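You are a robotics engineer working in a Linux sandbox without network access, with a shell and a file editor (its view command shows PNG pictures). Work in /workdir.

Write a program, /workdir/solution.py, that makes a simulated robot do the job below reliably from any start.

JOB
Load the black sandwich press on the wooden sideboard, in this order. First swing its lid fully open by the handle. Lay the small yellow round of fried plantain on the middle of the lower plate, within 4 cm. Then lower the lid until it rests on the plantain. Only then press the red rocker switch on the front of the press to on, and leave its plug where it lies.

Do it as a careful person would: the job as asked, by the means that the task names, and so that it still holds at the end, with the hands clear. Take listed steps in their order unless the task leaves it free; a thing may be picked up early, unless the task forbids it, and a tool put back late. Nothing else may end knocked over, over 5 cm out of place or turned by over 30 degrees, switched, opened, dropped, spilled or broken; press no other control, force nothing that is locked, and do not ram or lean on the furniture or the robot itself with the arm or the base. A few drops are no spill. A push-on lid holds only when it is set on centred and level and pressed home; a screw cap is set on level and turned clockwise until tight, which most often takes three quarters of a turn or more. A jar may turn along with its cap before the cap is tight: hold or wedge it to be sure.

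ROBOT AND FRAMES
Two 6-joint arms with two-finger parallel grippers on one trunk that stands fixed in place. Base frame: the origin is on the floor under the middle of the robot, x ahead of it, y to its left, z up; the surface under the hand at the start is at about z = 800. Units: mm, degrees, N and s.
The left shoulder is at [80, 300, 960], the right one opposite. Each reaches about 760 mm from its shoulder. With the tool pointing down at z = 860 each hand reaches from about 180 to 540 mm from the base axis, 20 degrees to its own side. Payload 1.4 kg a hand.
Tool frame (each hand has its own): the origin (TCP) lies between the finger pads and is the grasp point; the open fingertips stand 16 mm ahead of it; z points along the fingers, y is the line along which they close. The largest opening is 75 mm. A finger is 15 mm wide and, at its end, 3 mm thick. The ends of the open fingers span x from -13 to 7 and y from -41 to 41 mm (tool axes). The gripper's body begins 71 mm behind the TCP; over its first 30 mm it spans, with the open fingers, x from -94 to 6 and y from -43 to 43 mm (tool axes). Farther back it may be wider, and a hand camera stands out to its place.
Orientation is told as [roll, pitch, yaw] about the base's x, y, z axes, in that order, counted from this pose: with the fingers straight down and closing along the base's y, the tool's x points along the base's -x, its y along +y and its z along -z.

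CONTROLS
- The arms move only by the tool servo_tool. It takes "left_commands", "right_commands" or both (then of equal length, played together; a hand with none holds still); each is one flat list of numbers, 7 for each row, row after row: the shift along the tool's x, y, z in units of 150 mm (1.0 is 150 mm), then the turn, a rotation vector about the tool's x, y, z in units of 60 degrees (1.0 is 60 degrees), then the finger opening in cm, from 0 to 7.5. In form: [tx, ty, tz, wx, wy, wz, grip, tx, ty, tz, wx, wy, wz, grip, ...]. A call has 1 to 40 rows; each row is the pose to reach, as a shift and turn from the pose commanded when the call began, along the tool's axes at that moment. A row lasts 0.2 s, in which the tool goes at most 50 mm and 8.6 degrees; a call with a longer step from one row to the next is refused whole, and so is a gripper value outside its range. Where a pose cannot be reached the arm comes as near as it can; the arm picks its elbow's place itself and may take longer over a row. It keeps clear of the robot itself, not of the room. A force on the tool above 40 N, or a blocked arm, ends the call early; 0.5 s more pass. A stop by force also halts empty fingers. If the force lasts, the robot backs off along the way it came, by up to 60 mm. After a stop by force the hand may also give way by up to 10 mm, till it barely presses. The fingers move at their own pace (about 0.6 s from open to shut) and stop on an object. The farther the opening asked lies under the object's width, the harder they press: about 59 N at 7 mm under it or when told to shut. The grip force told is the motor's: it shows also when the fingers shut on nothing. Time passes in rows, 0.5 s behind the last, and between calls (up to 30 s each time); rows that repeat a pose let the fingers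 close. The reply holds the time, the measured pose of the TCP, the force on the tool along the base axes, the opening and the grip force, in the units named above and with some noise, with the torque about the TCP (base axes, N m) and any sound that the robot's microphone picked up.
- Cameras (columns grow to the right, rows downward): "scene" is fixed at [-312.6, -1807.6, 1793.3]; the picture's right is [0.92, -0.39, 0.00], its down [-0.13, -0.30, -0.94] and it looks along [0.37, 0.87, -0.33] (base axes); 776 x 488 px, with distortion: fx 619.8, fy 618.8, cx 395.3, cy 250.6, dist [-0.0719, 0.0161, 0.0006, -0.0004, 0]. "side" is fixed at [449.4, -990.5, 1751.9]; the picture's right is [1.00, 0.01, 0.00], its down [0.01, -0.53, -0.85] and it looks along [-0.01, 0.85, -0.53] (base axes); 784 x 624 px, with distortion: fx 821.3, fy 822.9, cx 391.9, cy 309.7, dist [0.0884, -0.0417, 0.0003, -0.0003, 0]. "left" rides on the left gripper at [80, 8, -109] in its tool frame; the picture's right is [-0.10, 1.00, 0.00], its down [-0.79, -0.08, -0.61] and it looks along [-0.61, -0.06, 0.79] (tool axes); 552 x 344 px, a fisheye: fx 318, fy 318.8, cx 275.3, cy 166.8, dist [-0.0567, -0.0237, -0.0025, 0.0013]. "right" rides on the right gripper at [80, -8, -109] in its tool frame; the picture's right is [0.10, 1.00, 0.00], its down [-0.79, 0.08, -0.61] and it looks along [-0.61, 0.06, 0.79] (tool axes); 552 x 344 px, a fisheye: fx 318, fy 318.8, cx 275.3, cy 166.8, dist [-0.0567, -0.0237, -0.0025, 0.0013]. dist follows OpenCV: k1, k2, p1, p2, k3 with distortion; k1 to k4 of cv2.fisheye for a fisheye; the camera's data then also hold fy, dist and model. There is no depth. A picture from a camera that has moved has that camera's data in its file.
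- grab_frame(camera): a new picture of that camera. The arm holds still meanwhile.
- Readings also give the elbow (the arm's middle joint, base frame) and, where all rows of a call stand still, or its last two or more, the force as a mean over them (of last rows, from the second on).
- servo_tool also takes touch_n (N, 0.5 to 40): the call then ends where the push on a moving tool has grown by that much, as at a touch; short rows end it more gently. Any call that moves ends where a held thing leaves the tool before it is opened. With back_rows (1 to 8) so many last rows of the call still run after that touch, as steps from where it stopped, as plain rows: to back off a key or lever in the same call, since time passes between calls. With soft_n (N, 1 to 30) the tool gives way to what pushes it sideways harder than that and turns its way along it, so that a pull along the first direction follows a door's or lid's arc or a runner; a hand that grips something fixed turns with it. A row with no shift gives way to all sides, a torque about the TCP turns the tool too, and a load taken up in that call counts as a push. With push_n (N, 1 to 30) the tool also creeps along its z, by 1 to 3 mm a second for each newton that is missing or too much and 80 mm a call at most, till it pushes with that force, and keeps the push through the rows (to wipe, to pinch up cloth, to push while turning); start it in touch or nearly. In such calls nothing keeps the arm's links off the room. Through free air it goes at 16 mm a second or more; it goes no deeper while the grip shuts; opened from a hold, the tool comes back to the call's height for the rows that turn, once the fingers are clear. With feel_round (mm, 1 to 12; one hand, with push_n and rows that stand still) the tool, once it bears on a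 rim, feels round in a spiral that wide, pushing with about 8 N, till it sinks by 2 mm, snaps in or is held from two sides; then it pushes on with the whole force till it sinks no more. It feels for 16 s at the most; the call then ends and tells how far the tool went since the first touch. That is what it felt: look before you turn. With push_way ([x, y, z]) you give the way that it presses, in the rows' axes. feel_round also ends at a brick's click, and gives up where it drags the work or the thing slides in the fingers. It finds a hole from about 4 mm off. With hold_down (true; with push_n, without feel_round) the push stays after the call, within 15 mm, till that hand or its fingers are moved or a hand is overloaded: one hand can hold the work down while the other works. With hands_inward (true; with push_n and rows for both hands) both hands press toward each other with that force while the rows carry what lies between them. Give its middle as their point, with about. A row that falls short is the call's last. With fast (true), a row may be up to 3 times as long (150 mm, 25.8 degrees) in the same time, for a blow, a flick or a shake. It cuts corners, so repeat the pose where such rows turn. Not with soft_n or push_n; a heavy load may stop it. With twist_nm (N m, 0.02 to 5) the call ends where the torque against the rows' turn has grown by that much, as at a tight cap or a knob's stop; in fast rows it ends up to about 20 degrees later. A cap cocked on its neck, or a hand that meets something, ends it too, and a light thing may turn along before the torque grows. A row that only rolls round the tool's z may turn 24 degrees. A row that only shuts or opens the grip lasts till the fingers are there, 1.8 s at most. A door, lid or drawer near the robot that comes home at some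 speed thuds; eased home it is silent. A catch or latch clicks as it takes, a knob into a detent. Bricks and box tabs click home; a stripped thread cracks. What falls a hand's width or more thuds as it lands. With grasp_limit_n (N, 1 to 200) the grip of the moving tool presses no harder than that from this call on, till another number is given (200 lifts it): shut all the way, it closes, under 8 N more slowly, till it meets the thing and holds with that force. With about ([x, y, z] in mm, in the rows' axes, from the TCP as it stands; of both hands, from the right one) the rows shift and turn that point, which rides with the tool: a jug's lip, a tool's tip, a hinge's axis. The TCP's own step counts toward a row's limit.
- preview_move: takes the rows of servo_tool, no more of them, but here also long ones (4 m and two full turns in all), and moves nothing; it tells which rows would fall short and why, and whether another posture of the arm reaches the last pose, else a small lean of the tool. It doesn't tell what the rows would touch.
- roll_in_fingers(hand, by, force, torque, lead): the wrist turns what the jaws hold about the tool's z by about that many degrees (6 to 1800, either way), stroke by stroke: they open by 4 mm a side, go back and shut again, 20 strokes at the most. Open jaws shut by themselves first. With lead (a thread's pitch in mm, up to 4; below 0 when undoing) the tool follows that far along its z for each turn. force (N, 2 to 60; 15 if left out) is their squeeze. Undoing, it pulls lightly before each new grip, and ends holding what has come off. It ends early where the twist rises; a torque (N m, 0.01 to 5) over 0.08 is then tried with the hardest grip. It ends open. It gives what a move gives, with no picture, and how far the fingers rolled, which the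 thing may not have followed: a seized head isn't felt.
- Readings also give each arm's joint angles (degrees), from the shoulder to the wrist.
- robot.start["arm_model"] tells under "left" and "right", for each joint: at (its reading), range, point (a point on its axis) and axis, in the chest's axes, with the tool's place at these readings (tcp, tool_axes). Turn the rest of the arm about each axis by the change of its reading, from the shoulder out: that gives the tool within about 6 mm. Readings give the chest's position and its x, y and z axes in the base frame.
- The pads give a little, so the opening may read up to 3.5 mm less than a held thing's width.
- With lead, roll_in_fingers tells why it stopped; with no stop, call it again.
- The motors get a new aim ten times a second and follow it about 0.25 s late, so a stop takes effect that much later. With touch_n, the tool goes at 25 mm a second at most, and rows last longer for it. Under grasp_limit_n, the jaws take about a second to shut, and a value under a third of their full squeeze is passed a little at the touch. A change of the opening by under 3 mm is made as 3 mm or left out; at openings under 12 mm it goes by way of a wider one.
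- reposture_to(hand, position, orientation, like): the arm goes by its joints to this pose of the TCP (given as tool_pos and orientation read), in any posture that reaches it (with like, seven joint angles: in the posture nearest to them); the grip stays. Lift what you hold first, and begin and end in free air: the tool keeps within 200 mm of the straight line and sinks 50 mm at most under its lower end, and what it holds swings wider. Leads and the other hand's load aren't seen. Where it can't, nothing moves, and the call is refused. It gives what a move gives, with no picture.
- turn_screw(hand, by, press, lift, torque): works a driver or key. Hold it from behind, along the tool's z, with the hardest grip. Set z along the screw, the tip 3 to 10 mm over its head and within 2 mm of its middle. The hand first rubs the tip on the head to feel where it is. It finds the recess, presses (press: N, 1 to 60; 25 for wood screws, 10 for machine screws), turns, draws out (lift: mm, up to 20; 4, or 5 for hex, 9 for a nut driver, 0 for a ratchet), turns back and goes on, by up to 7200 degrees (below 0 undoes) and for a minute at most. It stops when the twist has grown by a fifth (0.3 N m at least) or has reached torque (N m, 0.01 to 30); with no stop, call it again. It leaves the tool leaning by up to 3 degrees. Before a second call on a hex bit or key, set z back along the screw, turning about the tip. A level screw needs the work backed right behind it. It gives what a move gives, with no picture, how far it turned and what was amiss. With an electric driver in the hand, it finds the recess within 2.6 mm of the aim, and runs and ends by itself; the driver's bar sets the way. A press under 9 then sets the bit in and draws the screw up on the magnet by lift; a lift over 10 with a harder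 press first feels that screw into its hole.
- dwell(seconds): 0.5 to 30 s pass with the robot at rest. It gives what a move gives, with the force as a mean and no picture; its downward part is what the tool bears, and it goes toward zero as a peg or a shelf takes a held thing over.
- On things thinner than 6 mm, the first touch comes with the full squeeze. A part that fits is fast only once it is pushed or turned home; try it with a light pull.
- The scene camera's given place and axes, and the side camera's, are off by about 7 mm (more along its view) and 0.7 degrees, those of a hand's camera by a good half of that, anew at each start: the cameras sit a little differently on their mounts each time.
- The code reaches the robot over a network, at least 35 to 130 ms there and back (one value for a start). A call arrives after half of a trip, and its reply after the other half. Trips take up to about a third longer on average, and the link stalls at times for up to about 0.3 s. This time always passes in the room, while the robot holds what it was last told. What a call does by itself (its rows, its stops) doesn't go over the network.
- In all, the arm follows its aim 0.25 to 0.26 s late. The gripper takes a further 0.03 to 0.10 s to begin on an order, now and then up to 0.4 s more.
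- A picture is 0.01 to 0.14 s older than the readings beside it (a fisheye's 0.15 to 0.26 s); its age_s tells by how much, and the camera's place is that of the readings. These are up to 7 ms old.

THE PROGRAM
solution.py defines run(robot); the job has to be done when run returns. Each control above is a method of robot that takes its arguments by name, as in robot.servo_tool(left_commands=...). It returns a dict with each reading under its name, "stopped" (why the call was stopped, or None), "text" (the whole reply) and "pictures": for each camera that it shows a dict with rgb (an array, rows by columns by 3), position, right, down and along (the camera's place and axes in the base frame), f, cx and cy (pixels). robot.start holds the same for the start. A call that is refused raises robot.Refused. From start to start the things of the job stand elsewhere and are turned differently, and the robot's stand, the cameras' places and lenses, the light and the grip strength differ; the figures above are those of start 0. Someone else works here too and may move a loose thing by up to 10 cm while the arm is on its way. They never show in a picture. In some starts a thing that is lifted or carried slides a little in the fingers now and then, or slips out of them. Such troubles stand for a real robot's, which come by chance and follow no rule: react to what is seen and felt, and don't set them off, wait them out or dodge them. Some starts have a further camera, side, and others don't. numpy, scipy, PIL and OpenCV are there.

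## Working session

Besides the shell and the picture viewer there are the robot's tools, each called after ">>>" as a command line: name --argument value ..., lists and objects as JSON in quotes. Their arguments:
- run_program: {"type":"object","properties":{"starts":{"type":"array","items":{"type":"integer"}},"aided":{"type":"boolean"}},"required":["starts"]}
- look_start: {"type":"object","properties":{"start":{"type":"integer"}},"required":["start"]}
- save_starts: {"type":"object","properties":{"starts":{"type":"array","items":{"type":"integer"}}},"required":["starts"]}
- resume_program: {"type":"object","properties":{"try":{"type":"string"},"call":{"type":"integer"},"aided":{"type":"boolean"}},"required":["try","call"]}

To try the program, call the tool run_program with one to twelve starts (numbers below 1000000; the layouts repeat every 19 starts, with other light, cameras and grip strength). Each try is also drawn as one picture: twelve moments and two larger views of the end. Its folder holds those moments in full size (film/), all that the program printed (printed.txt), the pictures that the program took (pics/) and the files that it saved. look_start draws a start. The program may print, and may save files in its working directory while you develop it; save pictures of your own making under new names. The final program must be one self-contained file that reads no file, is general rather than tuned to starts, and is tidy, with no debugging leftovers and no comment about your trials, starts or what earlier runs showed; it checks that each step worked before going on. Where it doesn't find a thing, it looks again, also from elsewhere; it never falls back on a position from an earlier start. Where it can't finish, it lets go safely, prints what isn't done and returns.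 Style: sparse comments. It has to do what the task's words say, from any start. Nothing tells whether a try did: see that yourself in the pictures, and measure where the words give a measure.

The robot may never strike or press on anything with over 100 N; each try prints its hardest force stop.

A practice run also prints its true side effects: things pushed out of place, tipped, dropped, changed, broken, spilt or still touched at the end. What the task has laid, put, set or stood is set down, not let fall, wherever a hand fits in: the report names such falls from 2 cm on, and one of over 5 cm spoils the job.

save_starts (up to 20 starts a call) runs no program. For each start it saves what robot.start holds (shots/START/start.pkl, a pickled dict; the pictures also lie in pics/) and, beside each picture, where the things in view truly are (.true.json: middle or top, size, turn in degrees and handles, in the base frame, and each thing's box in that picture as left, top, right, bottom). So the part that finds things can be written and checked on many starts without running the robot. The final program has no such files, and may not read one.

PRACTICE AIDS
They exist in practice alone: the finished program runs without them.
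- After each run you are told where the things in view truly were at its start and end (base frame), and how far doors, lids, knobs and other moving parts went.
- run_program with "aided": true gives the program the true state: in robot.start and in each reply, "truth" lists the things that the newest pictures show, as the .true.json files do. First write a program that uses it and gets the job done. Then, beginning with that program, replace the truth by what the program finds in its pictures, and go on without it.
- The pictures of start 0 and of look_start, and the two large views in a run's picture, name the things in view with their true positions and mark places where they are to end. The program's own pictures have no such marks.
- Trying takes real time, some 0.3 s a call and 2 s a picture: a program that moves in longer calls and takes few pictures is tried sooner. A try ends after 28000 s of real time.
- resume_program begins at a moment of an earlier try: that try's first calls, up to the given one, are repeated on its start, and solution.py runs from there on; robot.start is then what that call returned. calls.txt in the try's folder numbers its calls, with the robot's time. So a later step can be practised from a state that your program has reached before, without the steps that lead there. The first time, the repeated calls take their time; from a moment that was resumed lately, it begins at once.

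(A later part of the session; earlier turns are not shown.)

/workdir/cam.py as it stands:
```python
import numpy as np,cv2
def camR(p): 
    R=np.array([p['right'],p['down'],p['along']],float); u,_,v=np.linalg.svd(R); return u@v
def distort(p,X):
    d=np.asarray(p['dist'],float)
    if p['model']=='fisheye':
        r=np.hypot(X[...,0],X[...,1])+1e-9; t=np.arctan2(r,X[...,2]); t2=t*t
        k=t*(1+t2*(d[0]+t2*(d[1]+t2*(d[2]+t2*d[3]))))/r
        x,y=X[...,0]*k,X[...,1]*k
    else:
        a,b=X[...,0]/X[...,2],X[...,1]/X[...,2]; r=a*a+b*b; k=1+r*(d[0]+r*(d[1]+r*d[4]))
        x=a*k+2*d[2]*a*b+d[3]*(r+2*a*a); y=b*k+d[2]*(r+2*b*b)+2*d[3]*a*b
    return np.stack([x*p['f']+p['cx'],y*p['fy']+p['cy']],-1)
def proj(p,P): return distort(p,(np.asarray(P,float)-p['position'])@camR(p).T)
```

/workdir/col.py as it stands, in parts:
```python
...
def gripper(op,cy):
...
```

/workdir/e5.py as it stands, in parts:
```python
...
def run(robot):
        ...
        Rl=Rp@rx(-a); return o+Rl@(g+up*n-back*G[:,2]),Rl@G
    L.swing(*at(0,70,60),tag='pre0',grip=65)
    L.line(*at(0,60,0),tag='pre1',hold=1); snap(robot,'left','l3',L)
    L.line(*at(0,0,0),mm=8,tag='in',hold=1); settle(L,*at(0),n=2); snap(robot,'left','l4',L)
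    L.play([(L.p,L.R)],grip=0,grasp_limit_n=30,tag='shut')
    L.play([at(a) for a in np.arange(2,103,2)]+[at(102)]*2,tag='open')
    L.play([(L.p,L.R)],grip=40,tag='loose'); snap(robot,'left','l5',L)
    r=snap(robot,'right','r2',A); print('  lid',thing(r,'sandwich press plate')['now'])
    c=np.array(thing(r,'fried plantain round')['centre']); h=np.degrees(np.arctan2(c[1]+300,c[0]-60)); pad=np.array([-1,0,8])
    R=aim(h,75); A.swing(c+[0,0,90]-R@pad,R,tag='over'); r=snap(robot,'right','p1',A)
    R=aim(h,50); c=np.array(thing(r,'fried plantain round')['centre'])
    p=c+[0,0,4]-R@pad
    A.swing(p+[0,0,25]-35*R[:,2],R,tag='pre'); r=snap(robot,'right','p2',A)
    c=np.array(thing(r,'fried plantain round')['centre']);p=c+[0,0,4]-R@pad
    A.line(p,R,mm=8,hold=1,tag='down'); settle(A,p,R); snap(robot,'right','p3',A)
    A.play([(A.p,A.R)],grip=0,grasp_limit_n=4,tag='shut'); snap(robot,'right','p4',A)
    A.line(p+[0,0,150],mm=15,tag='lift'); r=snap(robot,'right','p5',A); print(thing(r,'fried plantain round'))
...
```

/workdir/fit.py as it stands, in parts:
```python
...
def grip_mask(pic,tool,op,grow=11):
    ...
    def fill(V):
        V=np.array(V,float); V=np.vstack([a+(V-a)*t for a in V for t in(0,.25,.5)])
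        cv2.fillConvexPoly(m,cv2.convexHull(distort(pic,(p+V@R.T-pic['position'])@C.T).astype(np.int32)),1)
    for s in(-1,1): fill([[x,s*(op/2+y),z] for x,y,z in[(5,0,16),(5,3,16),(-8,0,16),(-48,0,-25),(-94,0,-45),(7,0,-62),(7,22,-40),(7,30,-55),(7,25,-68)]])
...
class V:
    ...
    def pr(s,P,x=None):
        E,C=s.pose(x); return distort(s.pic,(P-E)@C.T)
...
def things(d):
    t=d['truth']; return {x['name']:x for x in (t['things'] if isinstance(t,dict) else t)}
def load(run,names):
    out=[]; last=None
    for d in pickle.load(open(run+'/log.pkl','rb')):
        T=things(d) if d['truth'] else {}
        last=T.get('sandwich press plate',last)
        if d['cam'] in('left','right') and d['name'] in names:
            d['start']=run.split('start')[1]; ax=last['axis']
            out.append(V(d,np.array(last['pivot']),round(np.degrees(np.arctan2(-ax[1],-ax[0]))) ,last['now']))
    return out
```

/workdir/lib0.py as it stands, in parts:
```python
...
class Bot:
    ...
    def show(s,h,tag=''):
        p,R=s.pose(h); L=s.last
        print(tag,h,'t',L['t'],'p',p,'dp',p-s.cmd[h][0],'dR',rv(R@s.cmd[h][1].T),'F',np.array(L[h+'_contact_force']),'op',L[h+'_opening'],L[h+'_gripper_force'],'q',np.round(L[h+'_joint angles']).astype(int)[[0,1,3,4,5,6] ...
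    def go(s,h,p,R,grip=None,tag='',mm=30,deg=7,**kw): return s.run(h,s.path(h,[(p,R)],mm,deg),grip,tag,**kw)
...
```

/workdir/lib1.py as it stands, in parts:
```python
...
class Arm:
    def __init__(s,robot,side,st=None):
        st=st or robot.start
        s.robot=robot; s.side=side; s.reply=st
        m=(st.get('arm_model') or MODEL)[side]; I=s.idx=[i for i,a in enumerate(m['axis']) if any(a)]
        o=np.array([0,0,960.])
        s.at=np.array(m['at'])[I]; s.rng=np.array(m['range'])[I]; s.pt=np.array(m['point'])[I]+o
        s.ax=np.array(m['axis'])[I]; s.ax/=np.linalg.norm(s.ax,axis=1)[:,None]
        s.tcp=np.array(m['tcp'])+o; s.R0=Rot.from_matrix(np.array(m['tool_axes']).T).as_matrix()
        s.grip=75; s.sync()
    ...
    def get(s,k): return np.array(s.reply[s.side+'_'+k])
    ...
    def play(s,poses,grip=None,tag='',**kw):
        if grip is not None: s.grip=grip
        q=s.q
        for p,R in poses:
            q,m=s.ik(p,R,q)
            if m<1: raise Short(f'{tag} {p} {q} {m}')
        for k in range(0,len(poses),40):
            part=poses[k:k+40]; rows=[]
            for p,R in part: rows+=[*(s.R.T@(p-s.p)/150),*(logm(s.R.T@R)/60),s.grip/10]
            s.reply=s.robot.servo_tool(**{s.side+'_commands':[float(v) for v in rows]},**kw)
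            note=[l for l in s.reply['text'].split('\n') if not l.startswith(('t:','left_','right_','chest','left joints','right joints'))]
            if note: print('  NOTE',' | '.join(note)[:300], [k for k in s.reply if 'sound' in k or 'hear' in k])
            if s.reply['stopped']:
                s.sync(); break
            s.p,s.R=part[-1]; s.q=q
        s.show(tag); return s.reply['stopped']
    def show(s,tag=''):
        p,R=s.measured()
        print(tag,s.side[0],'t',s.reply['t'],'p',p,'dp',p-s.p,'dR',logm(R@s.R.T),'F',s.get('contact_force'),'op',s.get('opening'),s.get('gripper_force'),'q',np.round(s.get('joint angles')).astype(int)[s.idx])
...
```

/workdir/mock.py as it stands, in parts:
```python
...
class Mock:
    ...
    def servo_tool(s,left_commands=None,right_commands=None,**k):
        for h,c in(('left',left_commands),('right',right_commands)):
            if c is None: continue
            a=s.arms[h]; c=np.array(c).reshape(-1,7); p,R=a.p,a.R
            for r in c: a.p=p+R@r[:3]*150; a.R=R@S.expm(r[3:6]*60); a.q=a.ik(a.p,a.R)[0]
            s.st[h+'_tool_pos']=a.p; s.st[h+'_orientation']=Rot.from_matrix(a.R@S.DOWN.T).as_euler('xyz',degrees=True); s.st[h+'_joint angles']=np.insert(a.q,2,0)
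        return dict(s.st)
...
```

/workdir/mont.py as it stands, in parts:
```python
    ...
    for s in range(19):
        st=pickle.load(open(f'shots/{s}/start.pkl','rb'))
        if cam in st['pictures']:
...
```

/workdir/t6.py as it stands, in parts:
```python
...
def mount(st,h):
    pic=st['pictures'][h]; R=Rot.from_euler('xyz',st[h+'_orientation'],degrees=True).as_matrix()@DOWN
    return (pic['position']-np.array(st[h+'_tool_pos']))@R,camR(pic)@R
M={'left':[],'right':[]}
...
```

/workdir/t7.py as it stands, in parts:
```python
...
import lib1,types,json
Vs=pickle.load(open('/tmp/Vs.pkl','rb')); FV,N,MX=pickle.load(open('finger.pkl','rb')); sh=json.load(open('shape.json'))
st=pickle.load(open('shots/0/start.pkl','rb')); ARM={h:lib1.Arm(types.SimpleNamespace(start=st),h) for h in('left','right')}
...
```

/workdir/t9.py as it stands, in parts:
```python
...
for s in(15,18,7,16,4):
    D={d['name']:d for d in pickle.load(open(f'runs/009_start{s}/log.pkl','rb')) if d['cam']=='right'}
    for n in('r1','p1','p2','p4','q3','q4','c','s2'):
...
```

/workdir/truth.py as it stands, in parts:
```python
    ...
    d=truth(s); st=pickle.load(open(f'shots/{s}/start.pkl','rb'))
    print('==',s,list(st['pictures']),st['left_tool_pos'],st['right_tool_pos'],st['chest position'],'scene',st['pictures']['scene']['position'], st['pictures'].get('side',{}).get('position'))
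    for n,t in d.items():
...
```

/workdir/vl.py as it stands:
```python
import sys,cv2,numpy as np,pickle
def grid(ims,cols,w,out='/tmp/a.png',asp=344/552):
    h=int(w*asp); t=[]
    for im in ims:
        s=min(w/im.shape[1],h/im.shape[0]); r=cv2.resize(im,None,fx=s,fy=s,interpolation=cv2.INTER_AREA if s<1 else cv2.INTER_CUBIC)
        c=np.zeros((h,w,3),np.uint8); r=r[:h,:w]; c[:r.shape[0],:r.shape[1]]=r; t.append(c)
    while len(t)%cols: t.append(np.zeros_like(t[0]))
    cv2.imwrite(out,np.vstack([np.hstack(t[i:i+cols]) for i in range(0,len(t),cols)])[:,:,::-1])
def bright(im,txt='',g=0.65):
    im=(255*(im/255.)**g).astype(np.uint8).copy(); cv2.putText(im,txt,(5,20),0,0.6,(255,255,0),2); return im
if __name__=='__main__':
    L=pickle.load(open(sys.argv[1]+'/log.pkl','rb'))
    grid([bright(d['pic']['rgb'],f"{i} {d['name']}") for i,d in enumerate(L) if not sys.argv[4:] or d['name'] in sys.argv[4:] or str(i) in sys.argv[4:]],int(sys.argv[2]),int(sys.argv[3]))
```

View /tmp/a.png

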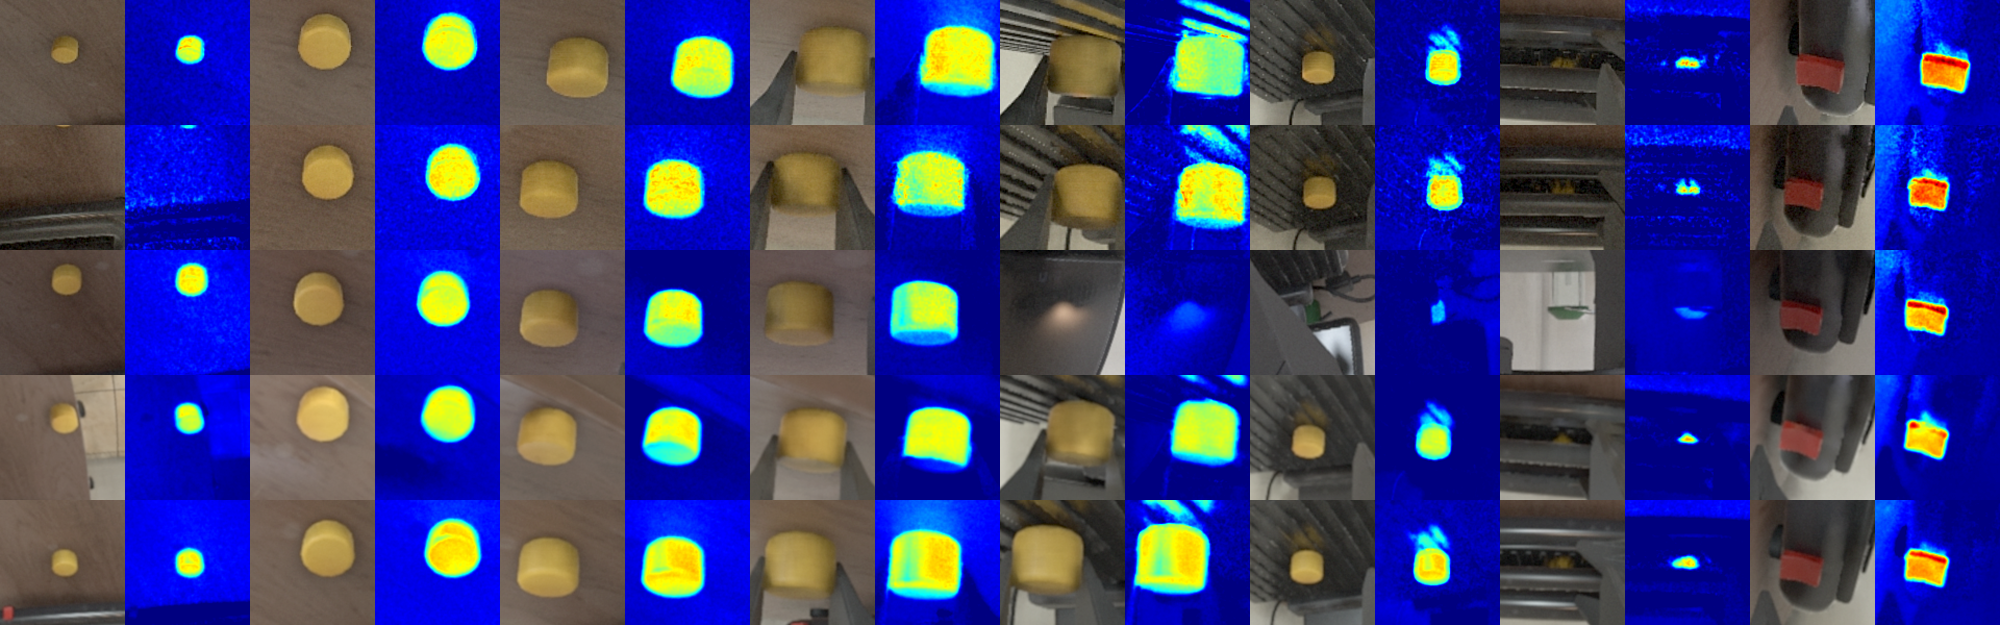

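```bash
cd /workdir && cat > part1.py <<'E'
"""Open the sandwich press, lay the plantain in, lower the lid and switch the press on.

The hand cameras fit a model of the press's outline. Each fit refines both the press's place
and the arms' joint errors, so that all moves are planned in true coordinates (mm, degrees).
"""
import itertools
from collections import namedtuple

import cv2
import numpy as np
from scipy.linalg import block_diag
from scipy.ndimage import map_coordinates
from scipy.spatial.transform import Rotation

TABLE = 800.0
UP = np.array([0.0, 0.0, 1.0])
DOWN = np.diag([-1.0, 1.0, -1.0])

# Press frame: origin in the middle of the hinge, x along it, y to the back, z up.
HINGE_HEIGHT = 71.0
BASE_BLOCKS = [((-150, -249, -61.5), (150, -21, -27), 15), ((-137, -237, -30), (137, -32, -18), 1),
               ((-125, -224, -20), (125, -44, -13.5), 1), ((-88, -21, -57), (88, 13, -8), 2)]
LID_BLOCKS = [((-150, -248, 4.5), (150, -21.5, 46.5), 19), ((-136, -237.5, -5), (136, -31, 8), 1),
              ((-76, -23, 1), (76, 10, 22), 8)]
HANDLE_BEND = [(105, -240), (105, -281), (99, -295), (85, -301)]
HANDLE_HEIGHT, HANDLE_RADIUS = 14.4, 10.0
PLATE = np.array([0.0, -134.0, -13.0])
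PLATE_HALF = np.array([137.0, 103.0])
ROCKER = np.array([110.0, -254.0, -43.0])
ROCKER_ON_SIDE = np.array([110.0, -257.0, -50.5])
LAMP = np.array([90.0, -250.0, -43.0])
LID_OPEN, LID_ON_FOOD = 100.0, 5.2
FOOD_RADIUS, FOOD_HALF_HEIGHT, FOOD_ROUNDING = 16.0, 11.0, 3.0

# Tool frame; y counts outward from a finger's inner face.
FINGER_OUTLINE = np.array([(-56, 3, -39), (-39.7, 1.3, -24.4), (-6.9, -0.5, 12), (4.8, 0, 15.5),
                           (6.8, 1.9, 13.9), (8, 6.3, -14.9), (7.9, 22.2, -53.3), (6, 23.1, -63)])
PAD = np.array([-1.0, 0.0, 8.0])
TIP = np.array([2.0, 0.0, 15.5])
JOINT_STIFFNESS = np.array([80e3, 80e3, 80e3, 10e3, 10e3, 10e3])
JOINT_LAG = np.array([0.15, 0.5, 0.25, 0.25, 0.3, 0.25])
JOINT_ERROR = np.array([1.2, 2.2, 2.5, 2.8, 2.2, 2.8])
JOINT_PLAY = np.array([0.2, 0.3, 0.2, 0.35, 0.35, 0.35])


class Trouble(Exception):
    pass


def norm(v):
    return np.linalg.norm(v, axis=-1)


def unit(v):
    return v / (norm(v)[..., None] + 1e-9)


def expm(w):
    return Rotation.from_rotvec(w, degrees=True).as_matrix()


def logm(R):
    return Rotation.from_matrix(R).as_rotvec(degrees=True)


def rx(angle):
    return expm([angle, 0, 0])


def rz(angle):
    return expm([0, 0, angle])


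def aim(heading, dip, roll=0):
    """Tool axes with the fingers pointing along a heading, dipped below the horizontal."""
    return rz(heading) @ expm([0, dip - 90, 0]) @ DOWN @ rz(roll)


def camera_axes(picture):
    return Rotation.from_matrix([picture["right"], picture["down"], picture["along"]]).as_matrix()


class Arm:
    """One arm. Its methods take and give true poses: the readings plus the estimated bias."""

    def __init__(self, robot, side):
        self.robot, self.side, self.reply = robot, side, robot.start
        model = robot.start["arm_model"][side]
        used = [i for i, axis in enumerate(model["axis"]) if any(axis)]
        chest = np.array(robot.start["chest position"])
        self.zero = np.array(model["at"])[used]
        self.limits = np.array(model["range"])[used]
        self.points = np.array(model["point"])[used] + chest
        self.axes = unit(np.array(model["axis"])[used])
        self.tcp = np.array(model["tcp"]) + chest
        self.tool = Rotation.from_matrix(np.array(model["tool_axes"]).T).as_matrix()
        self.bias = np.zeros(6)
        self.grip = 75.0
        self.sent = self.read = self.solve(*self.read_pose(), self.zero)[0]
        p, R = self.read_pose()
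        picture = robot.start["pictures"][side]
        self.eye, self.eye_axes = (picture["position"] - p) @ R, camera_axes(picture) @ R
        self.eye_shift, self.eye_info = np.zeros(3), np.zeros((3, 3))

    @property
    def opening(self):
        return float(self.reply[self.side + "_opening"])

    def read_pose(self):
        turn = Rotation.from_euler("xyz", self.reply[self.side + "_orientation"], degrees=True)
        return np.array(self.reply[self.side + "_tool_pos"]), turn.as_matrix() @ DOWN

    def pose(self):
        return self.chain(self.read + self.bias)[:2]

    def chain(self, q):
        R, t, points, axes = np.eye(3), np.zeros(3), [], []
        for point, axis, turn in zip(self.points, self.axes, expm(self.axes * (q - self.zero)[:, None])):
            points.append(R @ point + t)
            axes.append(R @ axis)
            t, R = t + R @ (point - turn @ point), R @ turn
        return R @ self.tcp + t, R @ self.tool, np.array(points), np.array(axes)

    def solve(self, p, R, seed=None):
        """Joint angles for a pose, and their least distance from a limit (-1: out of reach)."""
        q = self.sent + self.bias if seed is None else seed
        for _ in range(40):
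            at, turned, points, axes = self.chain(q)
            miss = np.r_[p - at, 3.5 * logm(R @ turned.T)]
            if norm(miss) < 0.02:
                return q, min((q - self.limits[:, 0]).min(), (self.limits[:, 1] - q).min())
            J = np.vstack([np.cross(axes, at - points).T, 200 * axes.T])
            step = np.degrees(np.linalg.solve(J.T @ J + 25 * np.eye(6), J.T @ miss))
            q = np.clip(q + step * min(1, 20 / abs(step).max()), *self.limits.T)
        return q, -1

    def joints_for(self, poses):
        q, path = None, []
        for p, R in poses:
            q, room = self.solve(p, R, q)
            if room < 0:
                raise Trouble(f"the {self.side} hand cannot reach {np.round(p)}")
            path.append(q)
        return path

    def follow(self, path, grip=None, mm=30, hold=1, **options):
        """Go through true joint angles, at most mm a row, and rest for hold rows."""
        rows = [self.sent]
        for q in path:
            start, goal = rows[-1], q - self.bias
            if (goal < self.limits[:, 0] + 1).any() or (goal > self.limits[:, 1] - 1).any():
                raise Trouble(f"the {self.side} arm would come to a joint limit")
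            for count in itertools.count(1):
                steps = np.linspace(start, goal, count + 1)
                poses = [self.chain(s)[:2] for s in steps]
                if all(norm(a[0] - b[0]) <= mm and norm(logm(a[1] @ b[1].T)) <= 6
                       for a, b in zip(poses, poses[1:])):
                    break
            rows += list(steps[1:])
        rows = rows[1:] + [rows[-1]] * hold
        self.grip = self.grip if grip is None else grip
        for first in range(0, len(rows), 40):
            self.send(rows[first:first + 40], options)

    def send(self, rows, options):
        p0, R0 = self.chain(self.sent)[:2]
        flat = []
        for q in rows:
            p, R = self.chain(q)[:2]
            flat += [*((p - p0) @ R0 / 150), *(logm(R0.T @ R) / 60), self.grip / 10]
        self.reply = self.robot.servo_tool(**{self.side + "_commands": [float(v) for v in flat]}, **options)
        self.read = self.solve(*self.read_pose(), self.read)[0]
        self.sent = rows[-1]
        if self.reply["stopped"] or norm(self.read_pose()[0] - p) > 70:
            self.sent = self.read
            raise Trouble(f"the {self.side} hand was stopped: {self.reply['stopped'] or 'it fell short'}")

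    def line(self, p, R=None, mm=20, **options):
        p0, R0 = self.chain(self.sent + self.bias)[:2]
        turn = np.zeros(3) if R is None else logm(R @ R0.T)
        count = int(max(norm(p - p0) / (0.9 * mm), norm(turn) / 5)) + 1
        shares = np.arange(1, count + 1) / count
        self.follow(self.joints_for([(p0 + k * (p - p0), expm(k * turn) @ R0) for k in shares]), mm=mm, **options)

    def set_grip(self, grip, **options):
        self.follow([], grip=grip, **options)

    def settle(self, p, R, within=1.5, tries=4):
        """Creep onto a nearby pose, leading each joint by the lag that its friction causes."""
        goal = self.joints_for([(p, R)])[0]
        for _ in range(tries):
            if norm(self.pose()[0] - p) < within:
                break
            miss, lag = goal - self.bias - self.read, self.sent - self.read
            way = np.sign(miss)
            lead = np.where(abs(miss) < 0.08, lag, way * np.maximum(way * lag, JOINT_LAG))
            self.follow([goal + np.clip(lead, -3 * JOINT_LAG, 3 * JOINT_LAG)], mm=6)

    def hull(self, q, opening):
        """Centres and radii of balls that stand for the gripper, its camera and the forearm."""
        balls = [(x, side * (opening / 2 + y), z, 0) for side in (-1, 1) for x, y, z in
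                 [(-7, 0, 15), (6, 0, 15), (-7, 3, 15), (6, 3, 15), (7, 5, 0), (-22, 4, 0), (8, 7, -15),
                  (-36, 6, -15), (8, 15, -35), (-60, 10, -35), (8, 23, -53), (-94, 12, -50), (6, 24, -68)]]
        balls += [(x, y, z, 0) for x in range(-94, 7, 25) for y in (-45, 0, 45) for z in (-71, -101)]
        balls += [(-44, 0, z, 30) for z in range(-100, -201, -20)]
        balls += [(x, self.eye[1], -120, 7) for x in range(-10, 80, 20)] + [(90, self.eye[1], -120, 19)]
        balls = np.array(balls, float)
        p, R, points, axes = self.chain(q)
        motor = points[4] + (40 if self.side == "left" else -40) * axes[4]
        links = np.vstack([motor, np.linspace(points[2], points[3], 5)])
        return np.vstack([p + balls[:, :3] @ R.T, links]), np.r_[balls[:, 3], [34] * len(links)]


class Shape:
    """The press in its own frame at one lid angle, as rounded blocks and rods."""

    CORNERS = np.array(list(itertools.product((-1.0, 1.0), repeat=3)))
    EDGES = [(i, j) for i in range(8) for j in range(i) if i ^ j in (1, 2, 4)]

    def __init__(self, lid):
        self.blocks, edges = [], []
        for blocks, on_lid in ((BASE_BLOCKS, 0), (LID_BLOCKS, 1)):
            R = rx(-lid * on_lid)
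            for low, high, radius in blocks:
                middle, half = R @ np.add(low, high) / 2, np.subtract(high, low) / 2 - radius
                self.blocks.append((R, middle, half, radius))
                corners = middle + (self.CORNERS * half) @ R.T
                edges += [(corners[i], corners[j], radius, on_lid) for i, j in self.EDGES]
        bends = HANDLE_BEND + [(-x, y) for x, y in HANDLE_BEND[::-1]]
        bends = [rx(-lid) @ (x, y, HANDLE_HEIGHT) for x, y in bends]
        edges += [(a, b, HANDLE_RADIUS, 1) for a, b in zip(bends, bends[1:])]
        self.start, end, self.radius, self.on_lid = map(np.array, zip(*edges))
        self.along = end - self.start

    def distance(self, points):
        to = points[:, None] - self.start
        share = np.clip((to * self.along).sum(2) / norm(self.along) ** 2, 0, 1)
        least = (norm(to - share[..., None] * self.along) - self.radius).min(1)
        for R, middle, half, radius in self.blocks:
            out = abs((points - middle) @ R) - half
            least = np.minimum(least, norm(np.maximum(out, 0)) + np.minimum(out.max(1), 0) - radius)
        return least

    def hit(self, eye, rays):
        a, t = self.start - eye, self.along
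        ra, rt, at, tt = rays @ a.T, rays @ t.T, (a * t).sum(1), (t * t).sum(1)
        share = np.clip((ra * rt - at) / (tt - rt ** 2 + 1e-6), 0, 1)
        depth = ra + share * rt
        gap = (a * a).sum(1) + 2 * share * at + share ** 2 * tt - depth ** 2
        hit = ((gap < self.radius ** 2) & (depth > 0)).any(1)
        for R, middle, half, _ in self.blocks:
            sides = (np.array([-half, half]) - (eye - middle) @ R)[:, None] / (rays @ R + 1e-12)
            leave = sides.max(0).min(1)
            hit |= (sides.min(0).max(1) < leave) & (leave > 0)
        return hit

    def outline(self, eye):
        """Points of the silhouette seen from eye, their normals, and which belong to the lid."""
        counts = (norm(self.along) / 5).astype(int) + 1
        edge = np.repeat(np.arange(len(counts)), counts)
        share = np.concatenate([(np.arange(n) + 0.5) / n for n in counts])
        centre, tangent = self.start[edge] + share[:, None] * self.along[edge], unit(self.along)[edge]
        thick = np.flatnonzero(self.radius > 9)
        ends, first = np.unique(np.vstack([self.start[thick], (self.start + self.along)[thick]]).round(2),
                                axis=0, return_index=True)
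        across = unit(np.cross(eye - ends, UP))
        for angle in np.arange(8) * np.pi / 8:
            spun = across * np.cos(angle) + np.cross(unit(eye - ends), across) * np.sin(angle)
            centre, tangent = np.vstack([centre, ends]), np.vstack([tangent, spun])
            edge = np.r_[edge, np.tile(thick, 2)[first]]
        to_eye = eye - centre
        to_eye -= (to_eye * tangent).sum(1)[:, None] * tangent
        lean = np.minimum(self.radius[edge] / (norm(to_eye) + 1e-9), 1)[:, None]
        aside = np.cross(tangent, unit(to_eye)) * np.sqrt(1 - lean ** 2)
        normals = np.vstack([unit(to_eye) * lean + aside, unit(to_eye) * lean - aside])
        edge = np.tile(edge, 2)
        points = np.tile(centre, (2, 1)) + self.radius[edge, None] * normals
        for gap in (0.0006, 0.012):
            free = ~self.hit(eye, unit(unit(points - eye) + gap * normals))
            points, normals, edge = points[free], normals[free], edge[free]
        return points, normals, self.on_lid[edge]


def sample(image, pixels, order=1):
    return map_coordinates(image, [pixels[..., 1], pixels[..., 0]], order=order, mode="nearest")


def robust_step(J, offsets, weights, reach, info, prior):
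    """The change that best explains the offsets, outliers aside, and what they tell about it."""
    step = np.zeros(J.shape[1])
    for scale in (reach, reach / 2, reach / 2.5):
        trust = weights / (1 + ((offsets - J @ step) / scale) ** 2) ** 2
        gained = (J.T * trust) @ J
        step = np.linalg.solve(gained + info, (J.T * trust) @ offsets + info @ prior)
    return step, gained


class View:
    """A picture from a hand camera, balanced on the dark grey of the gripper."""

    def __init__(self, arm, empty=True):
        self.arm = arm
        self.lens = arm.robot.grab_frame(camera=arm.side)["pictures"][arm.side]
        R = camera_axes(self.lens).T @ arm.eye_axes
        self.q = arm.solve(self.lens["position"] - R @ arm.eye, R, arm.read)[0]
        rgb = cv2.GaussianBlur(self.lens["rgb"].astype(np.float32), (0, 0), 0.7)
        own = rgb[self.gripper_mask(0) > 0]
        low, high = np.percentile(own.sum(1), [15, 55])
        grey = np.median(own[(own.sum(1) >= low) & (own.sum(1) <= high)], 0) + 1
        red, green, blue = (rgb / grey).transpose(2, 0, 1)
        self.bright = rgb.mean(2)
        self.backdrop = 2 * red - blue  # low on press and gripper, high on wood and walls
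        self.smooth = cv2.GaussianBlur(np.log(np.clip(self.backdrop, 1.0, 2.8)), (0, 0), 2.5)
        self.yellow = (green - blue) / (green + blue + 0.4) * (red > green)
        self.red = (red - green) / (red + green + 0.4)
        if empty:
            self.sight_fingers()
        self.gripper = self.gripper_mask(2)
        coloured = ((self.yellow > 0.22) | (self.red > 0.33) & (self.bright > 25)).astype(np.uint8)
        self.hidden = self.gripper_mask(7) | cv2.dilate(coloured, np.ones((7, 7)))

    def pixels(self, points):
        """Where points given in the camera's axes show."""
        lens, off = self.lens, norm(points[..., :2]) + 1e-9
        angle = np.minimum(np.arctan2(off, points[..., 2]), 1.4)
        bent = angle * np.polyval([*lens["dist"][::-1], 1], angle ** 2)
        return points[..., :2] * (bent / off)[..., None] * [lens["f"], lens["fy"]] + [lens["cx"], lens["cy"]]

    def rays(self, pixels):
        lens = self.lens
        flat = (pixels - np.array([lens["cx"], lens["cy"]])) / [lens["f"], lens["fy"]]
        angle = bent = norm(flat)[..., None]
        for _ in range(12):
            angle = bent / np.polyval([*lens["dist"][::-1], 1], angle ** 2)
        return np.concatenate([unit(flat) * np.sin(angle), np.cos(angle)], -1)

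    def camera(self, bias=None):
        """The true place of the camera and its axes, as rows."""
        p, R = self.arm.chain(self.q + (self.arm.bias if bias is None else bias))[:2]
        return p + R @ (self.arm.eye + self.arm.eye_shift), self.arm.eye_axes @ R.T

    def tool_pixels(self, points):
        return self.pixels((points - self.arm.eye - self.arm.eye_shift) @ self.arm.eye_axes.T)

    def gripper_mask(self, margin):
        rows, columns = np.indices(self.lens["rgb"].shape[:2])
        mask = (np.hypot(columns - self.lens["cx"], rows - self.lens["cy"]) > 318).astype(np.uint8)
        finger = np.vstack([FINGER_OUTLINE, [(-94, 5, -60), (6, 25, -75)]]) + [0, self.arm.opening / 2, 0]
        body = np.array(list(itertools.product((-94, 8), (-50, 50), (-64, -100))), float)
        for corners in (finger, finger * [1, -1, 1], body):
            points = np.vstack([(corners + corner) / 2 for corner in corners])
            cv2.fillConvexPoly(mask, cv2.convexHull(self.tool_pixels(points).astype(np.int32)), 1)
        return cv2.dilate(mask, cv2.getStructuringElement(cv2.MORPH_ELLIPSE, (2 * margin + 1,) * 2))

    def shows(self, pixels, mask):
        inside = ((pixels > 3) & (pixels < np.array(mask.shape[::-1]) - 4)).all(-1)
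        return inside & (sample(mask, pixels, 0) == 0)

    def contrast(self, pixels, outward):
        return sample(self.smooth, pixels + 4 * outward, 0) - sample(self.smooth, pixels - 4 * outward, 0)

    def edges(self, pixels, outward, reach):
        """How far outward the nearest dark-to-backdrop step lies from each pixel, and how clear it is."""
        offsets = np.arange(-reach - 2, reach + 2.01, 0.5)
        profile = sample(self.backdrop, pixels[:, None] + offsets[:, None] * outward[:, None])
        mean = np.lib.stride_tricks.sliding_window_view(profile, 4, axis=1).mean(2)
        rise, offsets = mean[:, 5:] - mean[:, :-5], offsets[4:-4]
        clear = rise / (abs(mean[:, 5:] + mean[:, :-5]) / 2 + 0.7)
        best = np.argmax(np.minimum(clear, 0.6) * np.exp(-0.6 * (offsets / reach) ** 2) + 0.02 * rise, 1)
        row = np.arange(len(best))
        for _ in range(5):
            best = np.clip(best, 1, len(offsets) - 2)
            near = rise[row[:, None], best[:, None] + [-1, 0, 1]]
            found = offsets[best] + 0.25 * np.clip((near[:, 0] - near[:, 2]) / (near @ [1, -2, 1] - 1e-9), -1, 1)
            best = best + near.argmax(1) - 1
        return found, np.clip((clear[row, best] - 0.08) / 0.2, 0, 1)

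    def sight_fingers(self):
        """Refine where the camera sits on the gripper from the fingers' outline."""
        arm, points, ahead = self.arm, [], []
        for k, count in enumerate((2, 14, 5, 2, 12, 16, 3)):
            if k >= 3 or arm.opening > 50:
                a, b = FINGER_OUTLINE[k:k + 2] + [0, arm.opening / 2, 0]
                points += [a + (b - a) * (i + 0.5) / count for i in range(count)]
                ahead += [unit(b - a)] * count
        side = np.repeat([1, -1], len(points))[:, None]
        points, ahead = (np.vstack([v, np.multiply(v, [1, -1, 1])]) for v in (points, ahead))
        run = unit(self.tool_pixels(points + ahead) - self.tool_pixels(points))
        outward = run[:, ::-1] * [1, -1] * side
        if not arm.eye_info.any():
            shifts = np.array(list(itertools.product(np.arange(-10, 10.1, 1.25), repeat=3)))
            score = self.contrast(self.tool_pixels(points - shifts[:, None]), outward).sum(1)
            arm.eye_shift = shifts[np.argmax(score - norm(shifts) ** 2 / 60)]
        before, info = arm.eye_shift, 0.5 * arm.eye_info + np.eye(3) / 25
        for reach in (6, 4, 3, 3):
            pixels = self.tool_pixels(points)
            offsets, clear = self.edges(pixels, outward, reach)
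            J = ((self.tool_pixels(points - 0.1 * np.eye(3)[:, None]) - pixels) * outward).sum(2).T / 0.1
            step, gained = robust_step(J, offsets, clear / 4, reach, info, before - arm.eye_shift)
            arm.eye_shift = arm.eye_shift + step
        arm.eye_info = 0.5 * arm.eye_info + gained

    def blobs(self, strength, level):
        """The pixels of each patch of a colour, largest first."""
        mask = cv2.morphologyEx((strength > level).astype(np.uint8), cv2.MORPH_OPEN, np.ones((3, 3)))
        count, labels, stats, _ = cv2.connectedComponentsWithStats(mask)
        order = 1 + np.argsort(-stats[1:, cv2.CC_STAT_AREA])
        return [np.argwhere(labels == i)[:, ::-1] for i in order[:8]]

    def red_spots(self):
        return [blob.mean(0) for blob in self.blobs(self.red * (self.bright > 15), 0.33)
                if self.shows(blob, self.gripper).all()]


Fit = namedtuple("Fit", "state info share length")
Food = namedtuple("Food", "centre axis on_plate whole misfit")


class Press:
    """Joint estimate of the press's pose and both arms' biases.

    A fit's state holds x, y, z and yaw of the press, the left and the right arm's bias,
    the looking arm's play in this picture and the lid's angle.
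    """

    def __init__(self, arms):
        self.arms, self.lid = arms, 0.0
        self.rng = np.random.default_rng(0)
        priors = []
        for arm in arms:
            p, _, points, axes = arm.chain(arm.read)
            J = np.radians(np.cross(axes, p - points)).T
            priors.append(np.linalg.inv(np.diag(JOINT_ERROR ** -2) + J.T @ J / 8 ** 2))
        self.mean = np.r_[0, 0, TABLE + HINGE_HEIGHT, np.zeros(13)]
        self.cov = block_diag(np.diag([0, 0, 2.0 ** 2, 0]), *priors)

    @property
    def axes(self):
        return rz(self.mean[3])

    @property
    def table(self):
        return self.mean[2] - HINGE_HEIGHT

    def place(self, point):
        return self.mean[:3] + self.axes @ point

    def local(self, points):
        return (points - self.mean[:3]) @ self.axes

    def doubt(self, mm, degrees):
        self.cov[[0, 1, 3], [0, 1, 3]] += np.square([mm, mm, degrees])

    def bias_of(self, arm, state):
        first = 4 + 6 * self.arms.index(arm)
        return state[..., first:first + 6] + state[..., 16:22]

    def project(self, view, state, changes, points, on_lid):
        """Pixels of points of the press for each of several small changes of a state."""
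        bias = self.bias_of(view.arm, state)
        eye, axes = view.camera(bias)
        joints, joint_axes = view.arm.chain(view.q + bias)[2:]
        turns = self.bias_of(view.arm, changes)
        eyes = eye + np.radians(turns) @ np.cross(joint_axes, eye - joints)
        cameras = expm(turns @ joint_axes) @ axes.T
        moved = points + np.radians(changes[:, 22, None, None]) * on_lid[:, None] * np.cross(points, [1, 0, 0])
        yaws = expm(-(state[3] + changes[:, 3:4]) * UP)
        return view.pixels((moved @ yaws + (state[:3] + changes[:, :3] - eyes)[:, None]) @ cameras)

    def outline(self, view, state):
        eye = (view.camera(self.bias_of(view.arm, state))[0] - state[:3]) @ rz(state[3])
        points, normals, on_lid = Shape(state[22]).outline(eye)
        run = unit(np.cross(normals, points - eye))
        pixels, ahead, beside = (self.project(view, state, np.zeros((1, 23)), points + 0.1 * d, on_lid)[0]
                                 for d in (0, run, normals))
        outward = unit(ahead - pixels)[:, ::-1] * [1, -1]
        outward *= np.sign(((beside - pixels) * outward).sum(1))[:, None]
        weight = 1 / np.exp(-(norm(pixels[:, None] - pixels) / 3) ** 2).sum(1)
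        return points, on_lid, pixels, outward, weight

    def candidates(self, view, prior, cov, count):
        """The best few of many states drawn from the prior, judged by the contrast along their outline."""
        points, on_lid, pixels, outward, weight = self.outline(view, prior)
        some = np.searchsorted(np.cumsum(weight), np.linspace(0.01, 0.99, 110) * weight.sum())
        draws = self.rng.standard_normal((count, 23))
        changes = 1.2 * draws @ np.linalg.cholesky(cov).T
        pixels = self.project(view, prior, changes, points[some], on_lid[some])
        score = (self.contrast(pixels, outward[some]) * view.shows(pixels, view.hidden)).mean(1)
        return [(score[i], prior + changes[i], prior) for i in np.argsort(-score)[:4]]

    def refine(self, view, state, prior, info):
        spots, probes = view.red_spots(), np.vstack([np.zeros(23), 0.02 * np.eye(23)])
        for reach in (14, 10, 7, 5, 4, 3, 3):
            points, on_lid, pixels, outward, weight = self.outline(view, state)
            seen = view.shows(pixels, view.hidden)
            if seen.sum() < 20:
                return Fit(state, info, 0, 0)
            points, on_lid, pixels, outward, weight = (v[seen] for v in (points, on_lid, pixels, outward, weight))
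            offsets, clear = view.edges(pixels, outward, reach)
            length = weight[(abs(offsets) < 1.7) & (clear > 0.3)].sum()
            moved = self.project(view, state, probes, np.vstack([points, ROCKER]), np.r_[on_lid, 0])
            slopes = (moved[1:] - moved[0]) / 0.02
            J, trust = (slopes[:, :-1] * outward).sum(2).T, 0.25 * weight * clear
            for spot in spots:
                if norm(spot - moved[0, -1]) < 3 * reach:
                    J, offsets = np.vstack([J, slopes[:, -1].T]), np.r_[offsets, spot - moved[0, -1]]
                    trust = np.r_[trust, 1, 1]
            step, gained = robust_step(J, offsets, trust, reach, info, prior - state)
            state = state + step
        return Fit(state, info + gained, length / weight.sum(), length)

    def fit(self, view, means, cov, lids, count=3000):
        """Match the outline, starting around each mean and lid angle; keep the result if it is good."""
        cov = block_diag(cov, np.diag(np.r_[JOINT_PLAY, lids[1]] ** 2))
        info = np.linalg.inv(cov)
        priors = [np.r_[mean, np.zeros(6), lid] for mean in means for lid in lids[0]]
        starts = sorted((c for prior in priors for c in self.candidates(view, prior, cov, count)),
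                        key=lambda c: -c[0])
        starts = [(prior, prior) for prior in priors[:1]] + [c[1:] for c in starts[:3 + len(priors) // 2]]
        best, merit = None, 0
        for state, prior in starts:
            fit = self.refine(view, state, prior, info)
            surprise = (fit.state - prior) @ info @ (fit.state - prior)
            worth = fit.length * fit.share - surprise / 2
            if fit.share > 0.58 and fit.length > 35 and surprise < 45 and worth > merit:
                best, merit = fit, worth
        if best:
            self.mean, self.cov = best.state[:16], np.linalg.inv(best.info)[:16, :16]
            self.lid = best.state[22]
            view.arm.bias = self.bias_of(view.arm, best.state)
        return best

    def track(self, view, lid_doubt=0.3):
        """Refine the estimate from a picture; allow for a small shift of the press if need be."""
        wider = self.cov + np.diag(np.r_[25.0, 25, 0, 5, np.zeros(12)] ** 2)
        return any(self.fit(view, [self.mean], cov, ([self.lid], lid_doubt)) for cov in (self.cov, wider))

    def find(self, view, lids):
        """Search afresh, around each red spot that could be the rocker."""
        eye, axes = view.camera()
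        cov = self.cov.copy()
        cov[[0, 1, 3], :] = cov[:, [0, 1, 3]] = 0
        cov[[0, 1, 3], [0, 1, 3]] = np.square([35, 35, 7])
        for spot in view.red_spots()[:3]:
            ray = view.rays(spot) @ axes
            if ray[2] < -0.1:
                rocker = eye + ray * (self.mean[2] + ROCKER[2] - eye[2]) / ray[2]
                yaws = np.degrees(np.arctan2(ray[1], ray[0])) - 90 + np.arange(-60, 61, 12)
                means = [np.r_[rocker - rz(yaw) @ ROCKER, yaw, self.mean[4:]] for yaw in yaws]
                if self.fit(view, means, cov, (lids, 2.0)):
                    return True
        return False

    def clearance(self, arm, q, opening, lid=None, spare_tips=False):
        """The least gap between the arm and the press or the sideboard."""
        points, radii = arm.hull(q, opening)
        gaps = Shape(self.lid if lid is None else lid).distance(self.local(points))
        gaps = np.minimum(gaps, points[:, 2] - self.table) - radii
        return gaps[norm(points - arm.chain(q)[0]) > (opening / 2 + 25 if spare_tips else -1)].min()

    def food_in(self, view, held=False):
        """The yellow patch most like the plantain, placed by the planes that touch its outline."""
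        eye, axes = view.camera()
        best = None
        for blob in view.blobs(view.yellow, 0.21):
            rays = view.rays(blob) @ axes
            middle = unit(rays.mean(0))
            across = unit(np.cross(middle, UP))
            angles = np.arange(24)[:, None] * np.pi / 12
            ways = np.cos(angles) * across + np.sin(angles) * np.cross(middle, across)
            spread = (rays / (rays @ middle)[:, None]) @ ways.T
            planes = unit(ways - (spread.max(0) + 0.2 / view.lens["f"])[:, None] * middle)
            free = view.shows(blob[spread.argmax(0)], view.gripper * (not held))
            if free.sum() < 6 or middle[2] > -0.05 and not held:
                continue
            over_plate = self.local(eye + middle * (self.place(PLATE)[2] + 12 - eye[2]) / middle[2]) - PLATE
            on_plate = bool((abs(over_plate[:2]) < PLATE_HALF).all())
            for axis in [UP] + ([] if held else [rz(a)[0] for a in range(0, 180, 10)]):
                tilt = abs(planes @ axis)
                extent = (FOOD_ROUNDING + (FOOD_HALF_HEIGHT - FOOD_ROUNDING) * tilt
                          + (FOOD_RADIUS - FOOD_ROUNDING) * np.sqrt(1 - tilt ** 2))
                if held:
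                    expected, loose = view.arm.pose()[0], 15
                else:
                    height = self.place(PLATE)[2] if on_plate else self.table
                    height += FOOD_HALF_HEIGHT if axis[2] else FOOD_RADIUS
                    expected = eye + middle * (height - eye[2]) / middle[2]
                    loose = 0.025 * norm(expected - eye) / -middle[2]
                scale = view.lens["f"] / norm(expected - eye)
                offsets = scale * (planes @ (eye - expected) - extent)
                step, _ = robust_step(scale * planes, offsets, 0.3 * free, 5, np.eye(3) / loose ** 2, np.zeros(3))
                left = abs(offsets - scale * planes @ step)[free]
                misfit = np.minimum(left, 3).mean() / (0.6 + 0.25 * scale) + (norm(step) / loose / 3) ** 2
                misfit += (0 if axis[2] else 0.25) + 0.5 * (1 - free.mean())
                if misfit < 2 and (best is None or misfit < best.misfit):
                    best = Food(expected + step, axis, on_plate, free.all(), misfit)
        return best
E
cat > t10.py <<'E'
import pickle,sys,time,numpy as np,cv2,types
import part1 as S
from vl import grid,bright
from fit import things
np.set_printoptions(precision=1,suppress=True,linewidth=190)
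FV,N,MX=pickle.load(open('finger.pkl','rb'))
class Rb:
    def grab_frame(s,camera): return {'pictures':{camera:s.pic}}
def draw(pr,v,state,txt,z=2):
    im=cv2.resize(bright(v.lens['rgb'],txt,.55),None,fx=z,fy=z)
    if state is not None:
        P,ol,px,out,w=pr.outline(v,state); k=v.shows(px,v.hidden); off,cl=v.edges(px[k],out[k],3)
        for u,o,c in zip(px[k],off,cl): cv2.circle(im,tuple(((u+.5)*z).astype(int)),2,(0,255,0) if abs(o)<1.7 and c>.3 else (255,0,0),-1)
    return im
ims=[]
for s in map(int,sys.argv[1:]):
    rb=Rb(); rb.start=pickle.load(open(f'shots/{s}/start.pkl','rb')); arms=[S.Arm(rb,h) for h in('left','right')]; pr=S.Press(arms)
    fits=[]; f0=pr.fit
    def fit(*a,**k):
        r=f0(*a,**k); fits.append(r); return r
    pr.fit=fit
    for d in pickle.load(open(f'runs/009_start{s}/log.pkl','rb')):
        n=d['name']
        if d['cam']=='scene' or n in('l4','l5','c','s5','l6'): continue
        arm=arms[d['cam']=='right']; rb.pic=d['pic']; arm.reply={arm.side+'_opening':d['opening']}; arm.read=d['q'][[0,1,3,4,5,6]]; T=things(d)
        held=n in('p4','p5','q1','q2','q3') and s!=7
        t=time.time(); v=S.View(arm,not held and n!='p4'); ok=None; fits.clear()
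        if n=='r1': ok=pr.find(v,[0])
        elif n[0]!='p' and n!='q3':
            ld=.3
            if n in('r2','s0'): pr.lid={'r2':100,'s0':5}[n]; pr.doubt(3,1); ld=2.5
            ok=pr.track(v,ld)
        f=fits[-1] if fits else None; line=f'{s} {n} {time.time()-t:.1f}s eye {arm.eye_shift-MX[str(s),arm.side][:3]}'
        if ok is not None:
            tp=T.get('sandwich press plate'); line+=f' {ok} n{len(fits)}'
            if f: line+=f' sh {f.share:.2f} len {f.length:.0f} lid {pr.lid:.1f} err {pr.mean[:4]-[*tp["pivot"],-10] if tp else ""}'
            if f and v.red_spots(): line+=f' rk {v.red_spots()[0]-pr.project(v,f.state,np.zeros((1,23)),S.ROCKER[None],np.zeros(1))[0,0]}'
            if n in('r1','l3','s1') or not f: ims.append(draw(pr,v,f.state if f else None,f'{s} {n}'))
        if n[0] in 'rpq':
            fd=pr.food_in(v,held); tp=T.get('fried plantain round')
            line+=f' food {fd.centre-tp["centre"] if tp else fd.centre} {fd.axis[2]} {int(fd.on_plate)}{int(fd.whole)} {fd.misfit:.2f}' if fd else ' nofood'
        print(line)
grid(ims,4,500)
E
export OMP_NUM_THREADS=1; time python3 t10.py 15 18 7
```

```text
Traceback (most recent call last):
  File "/workdir/t10.py", line 28, in <module>
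    if n=='r1': ok=pr.find(v,[0])
                   ~~~~~~~^^^^^^^
  File "/workdir/part1.py", line 550, in find
    if self.fit(view, means, cov, (lids, 2.0)):
       ~~~~~~~~^^^^^^^^^^^^^^^^^^^^^^^^^^^^^^^
  File "/workdir/t10.py", line 20, in fit
    r=f0(*a,**k); fits.append(r); return r
  File "/workdir/part1.py", line 517, in fit
    starts = sorted((c for prior in priors for c in self.candidates(view, prior, cov, count)),
  File "/workdir/part1.py", line 517, in <genexpr>
    starts = sorted((c for prior in priors for c in self.candidates(view, prior, cov, count)),
                                                    ~~~~~~~~~~~~~~~^^^^^^^^^^^^^^^^^^^^^^^^^
  File "/workdir/part1.py", line 488, in candidates
    score = (self.contrast(pixels, outward[some]) * view.shows(pixels, view.hidden)).mean(1)
             ^^^^^^^^^^^^^
AttributeError: 'Press' object has no attribute 'contrast'

real	0m1.496s
user	0m0.985s
sys	0m0.236s
```

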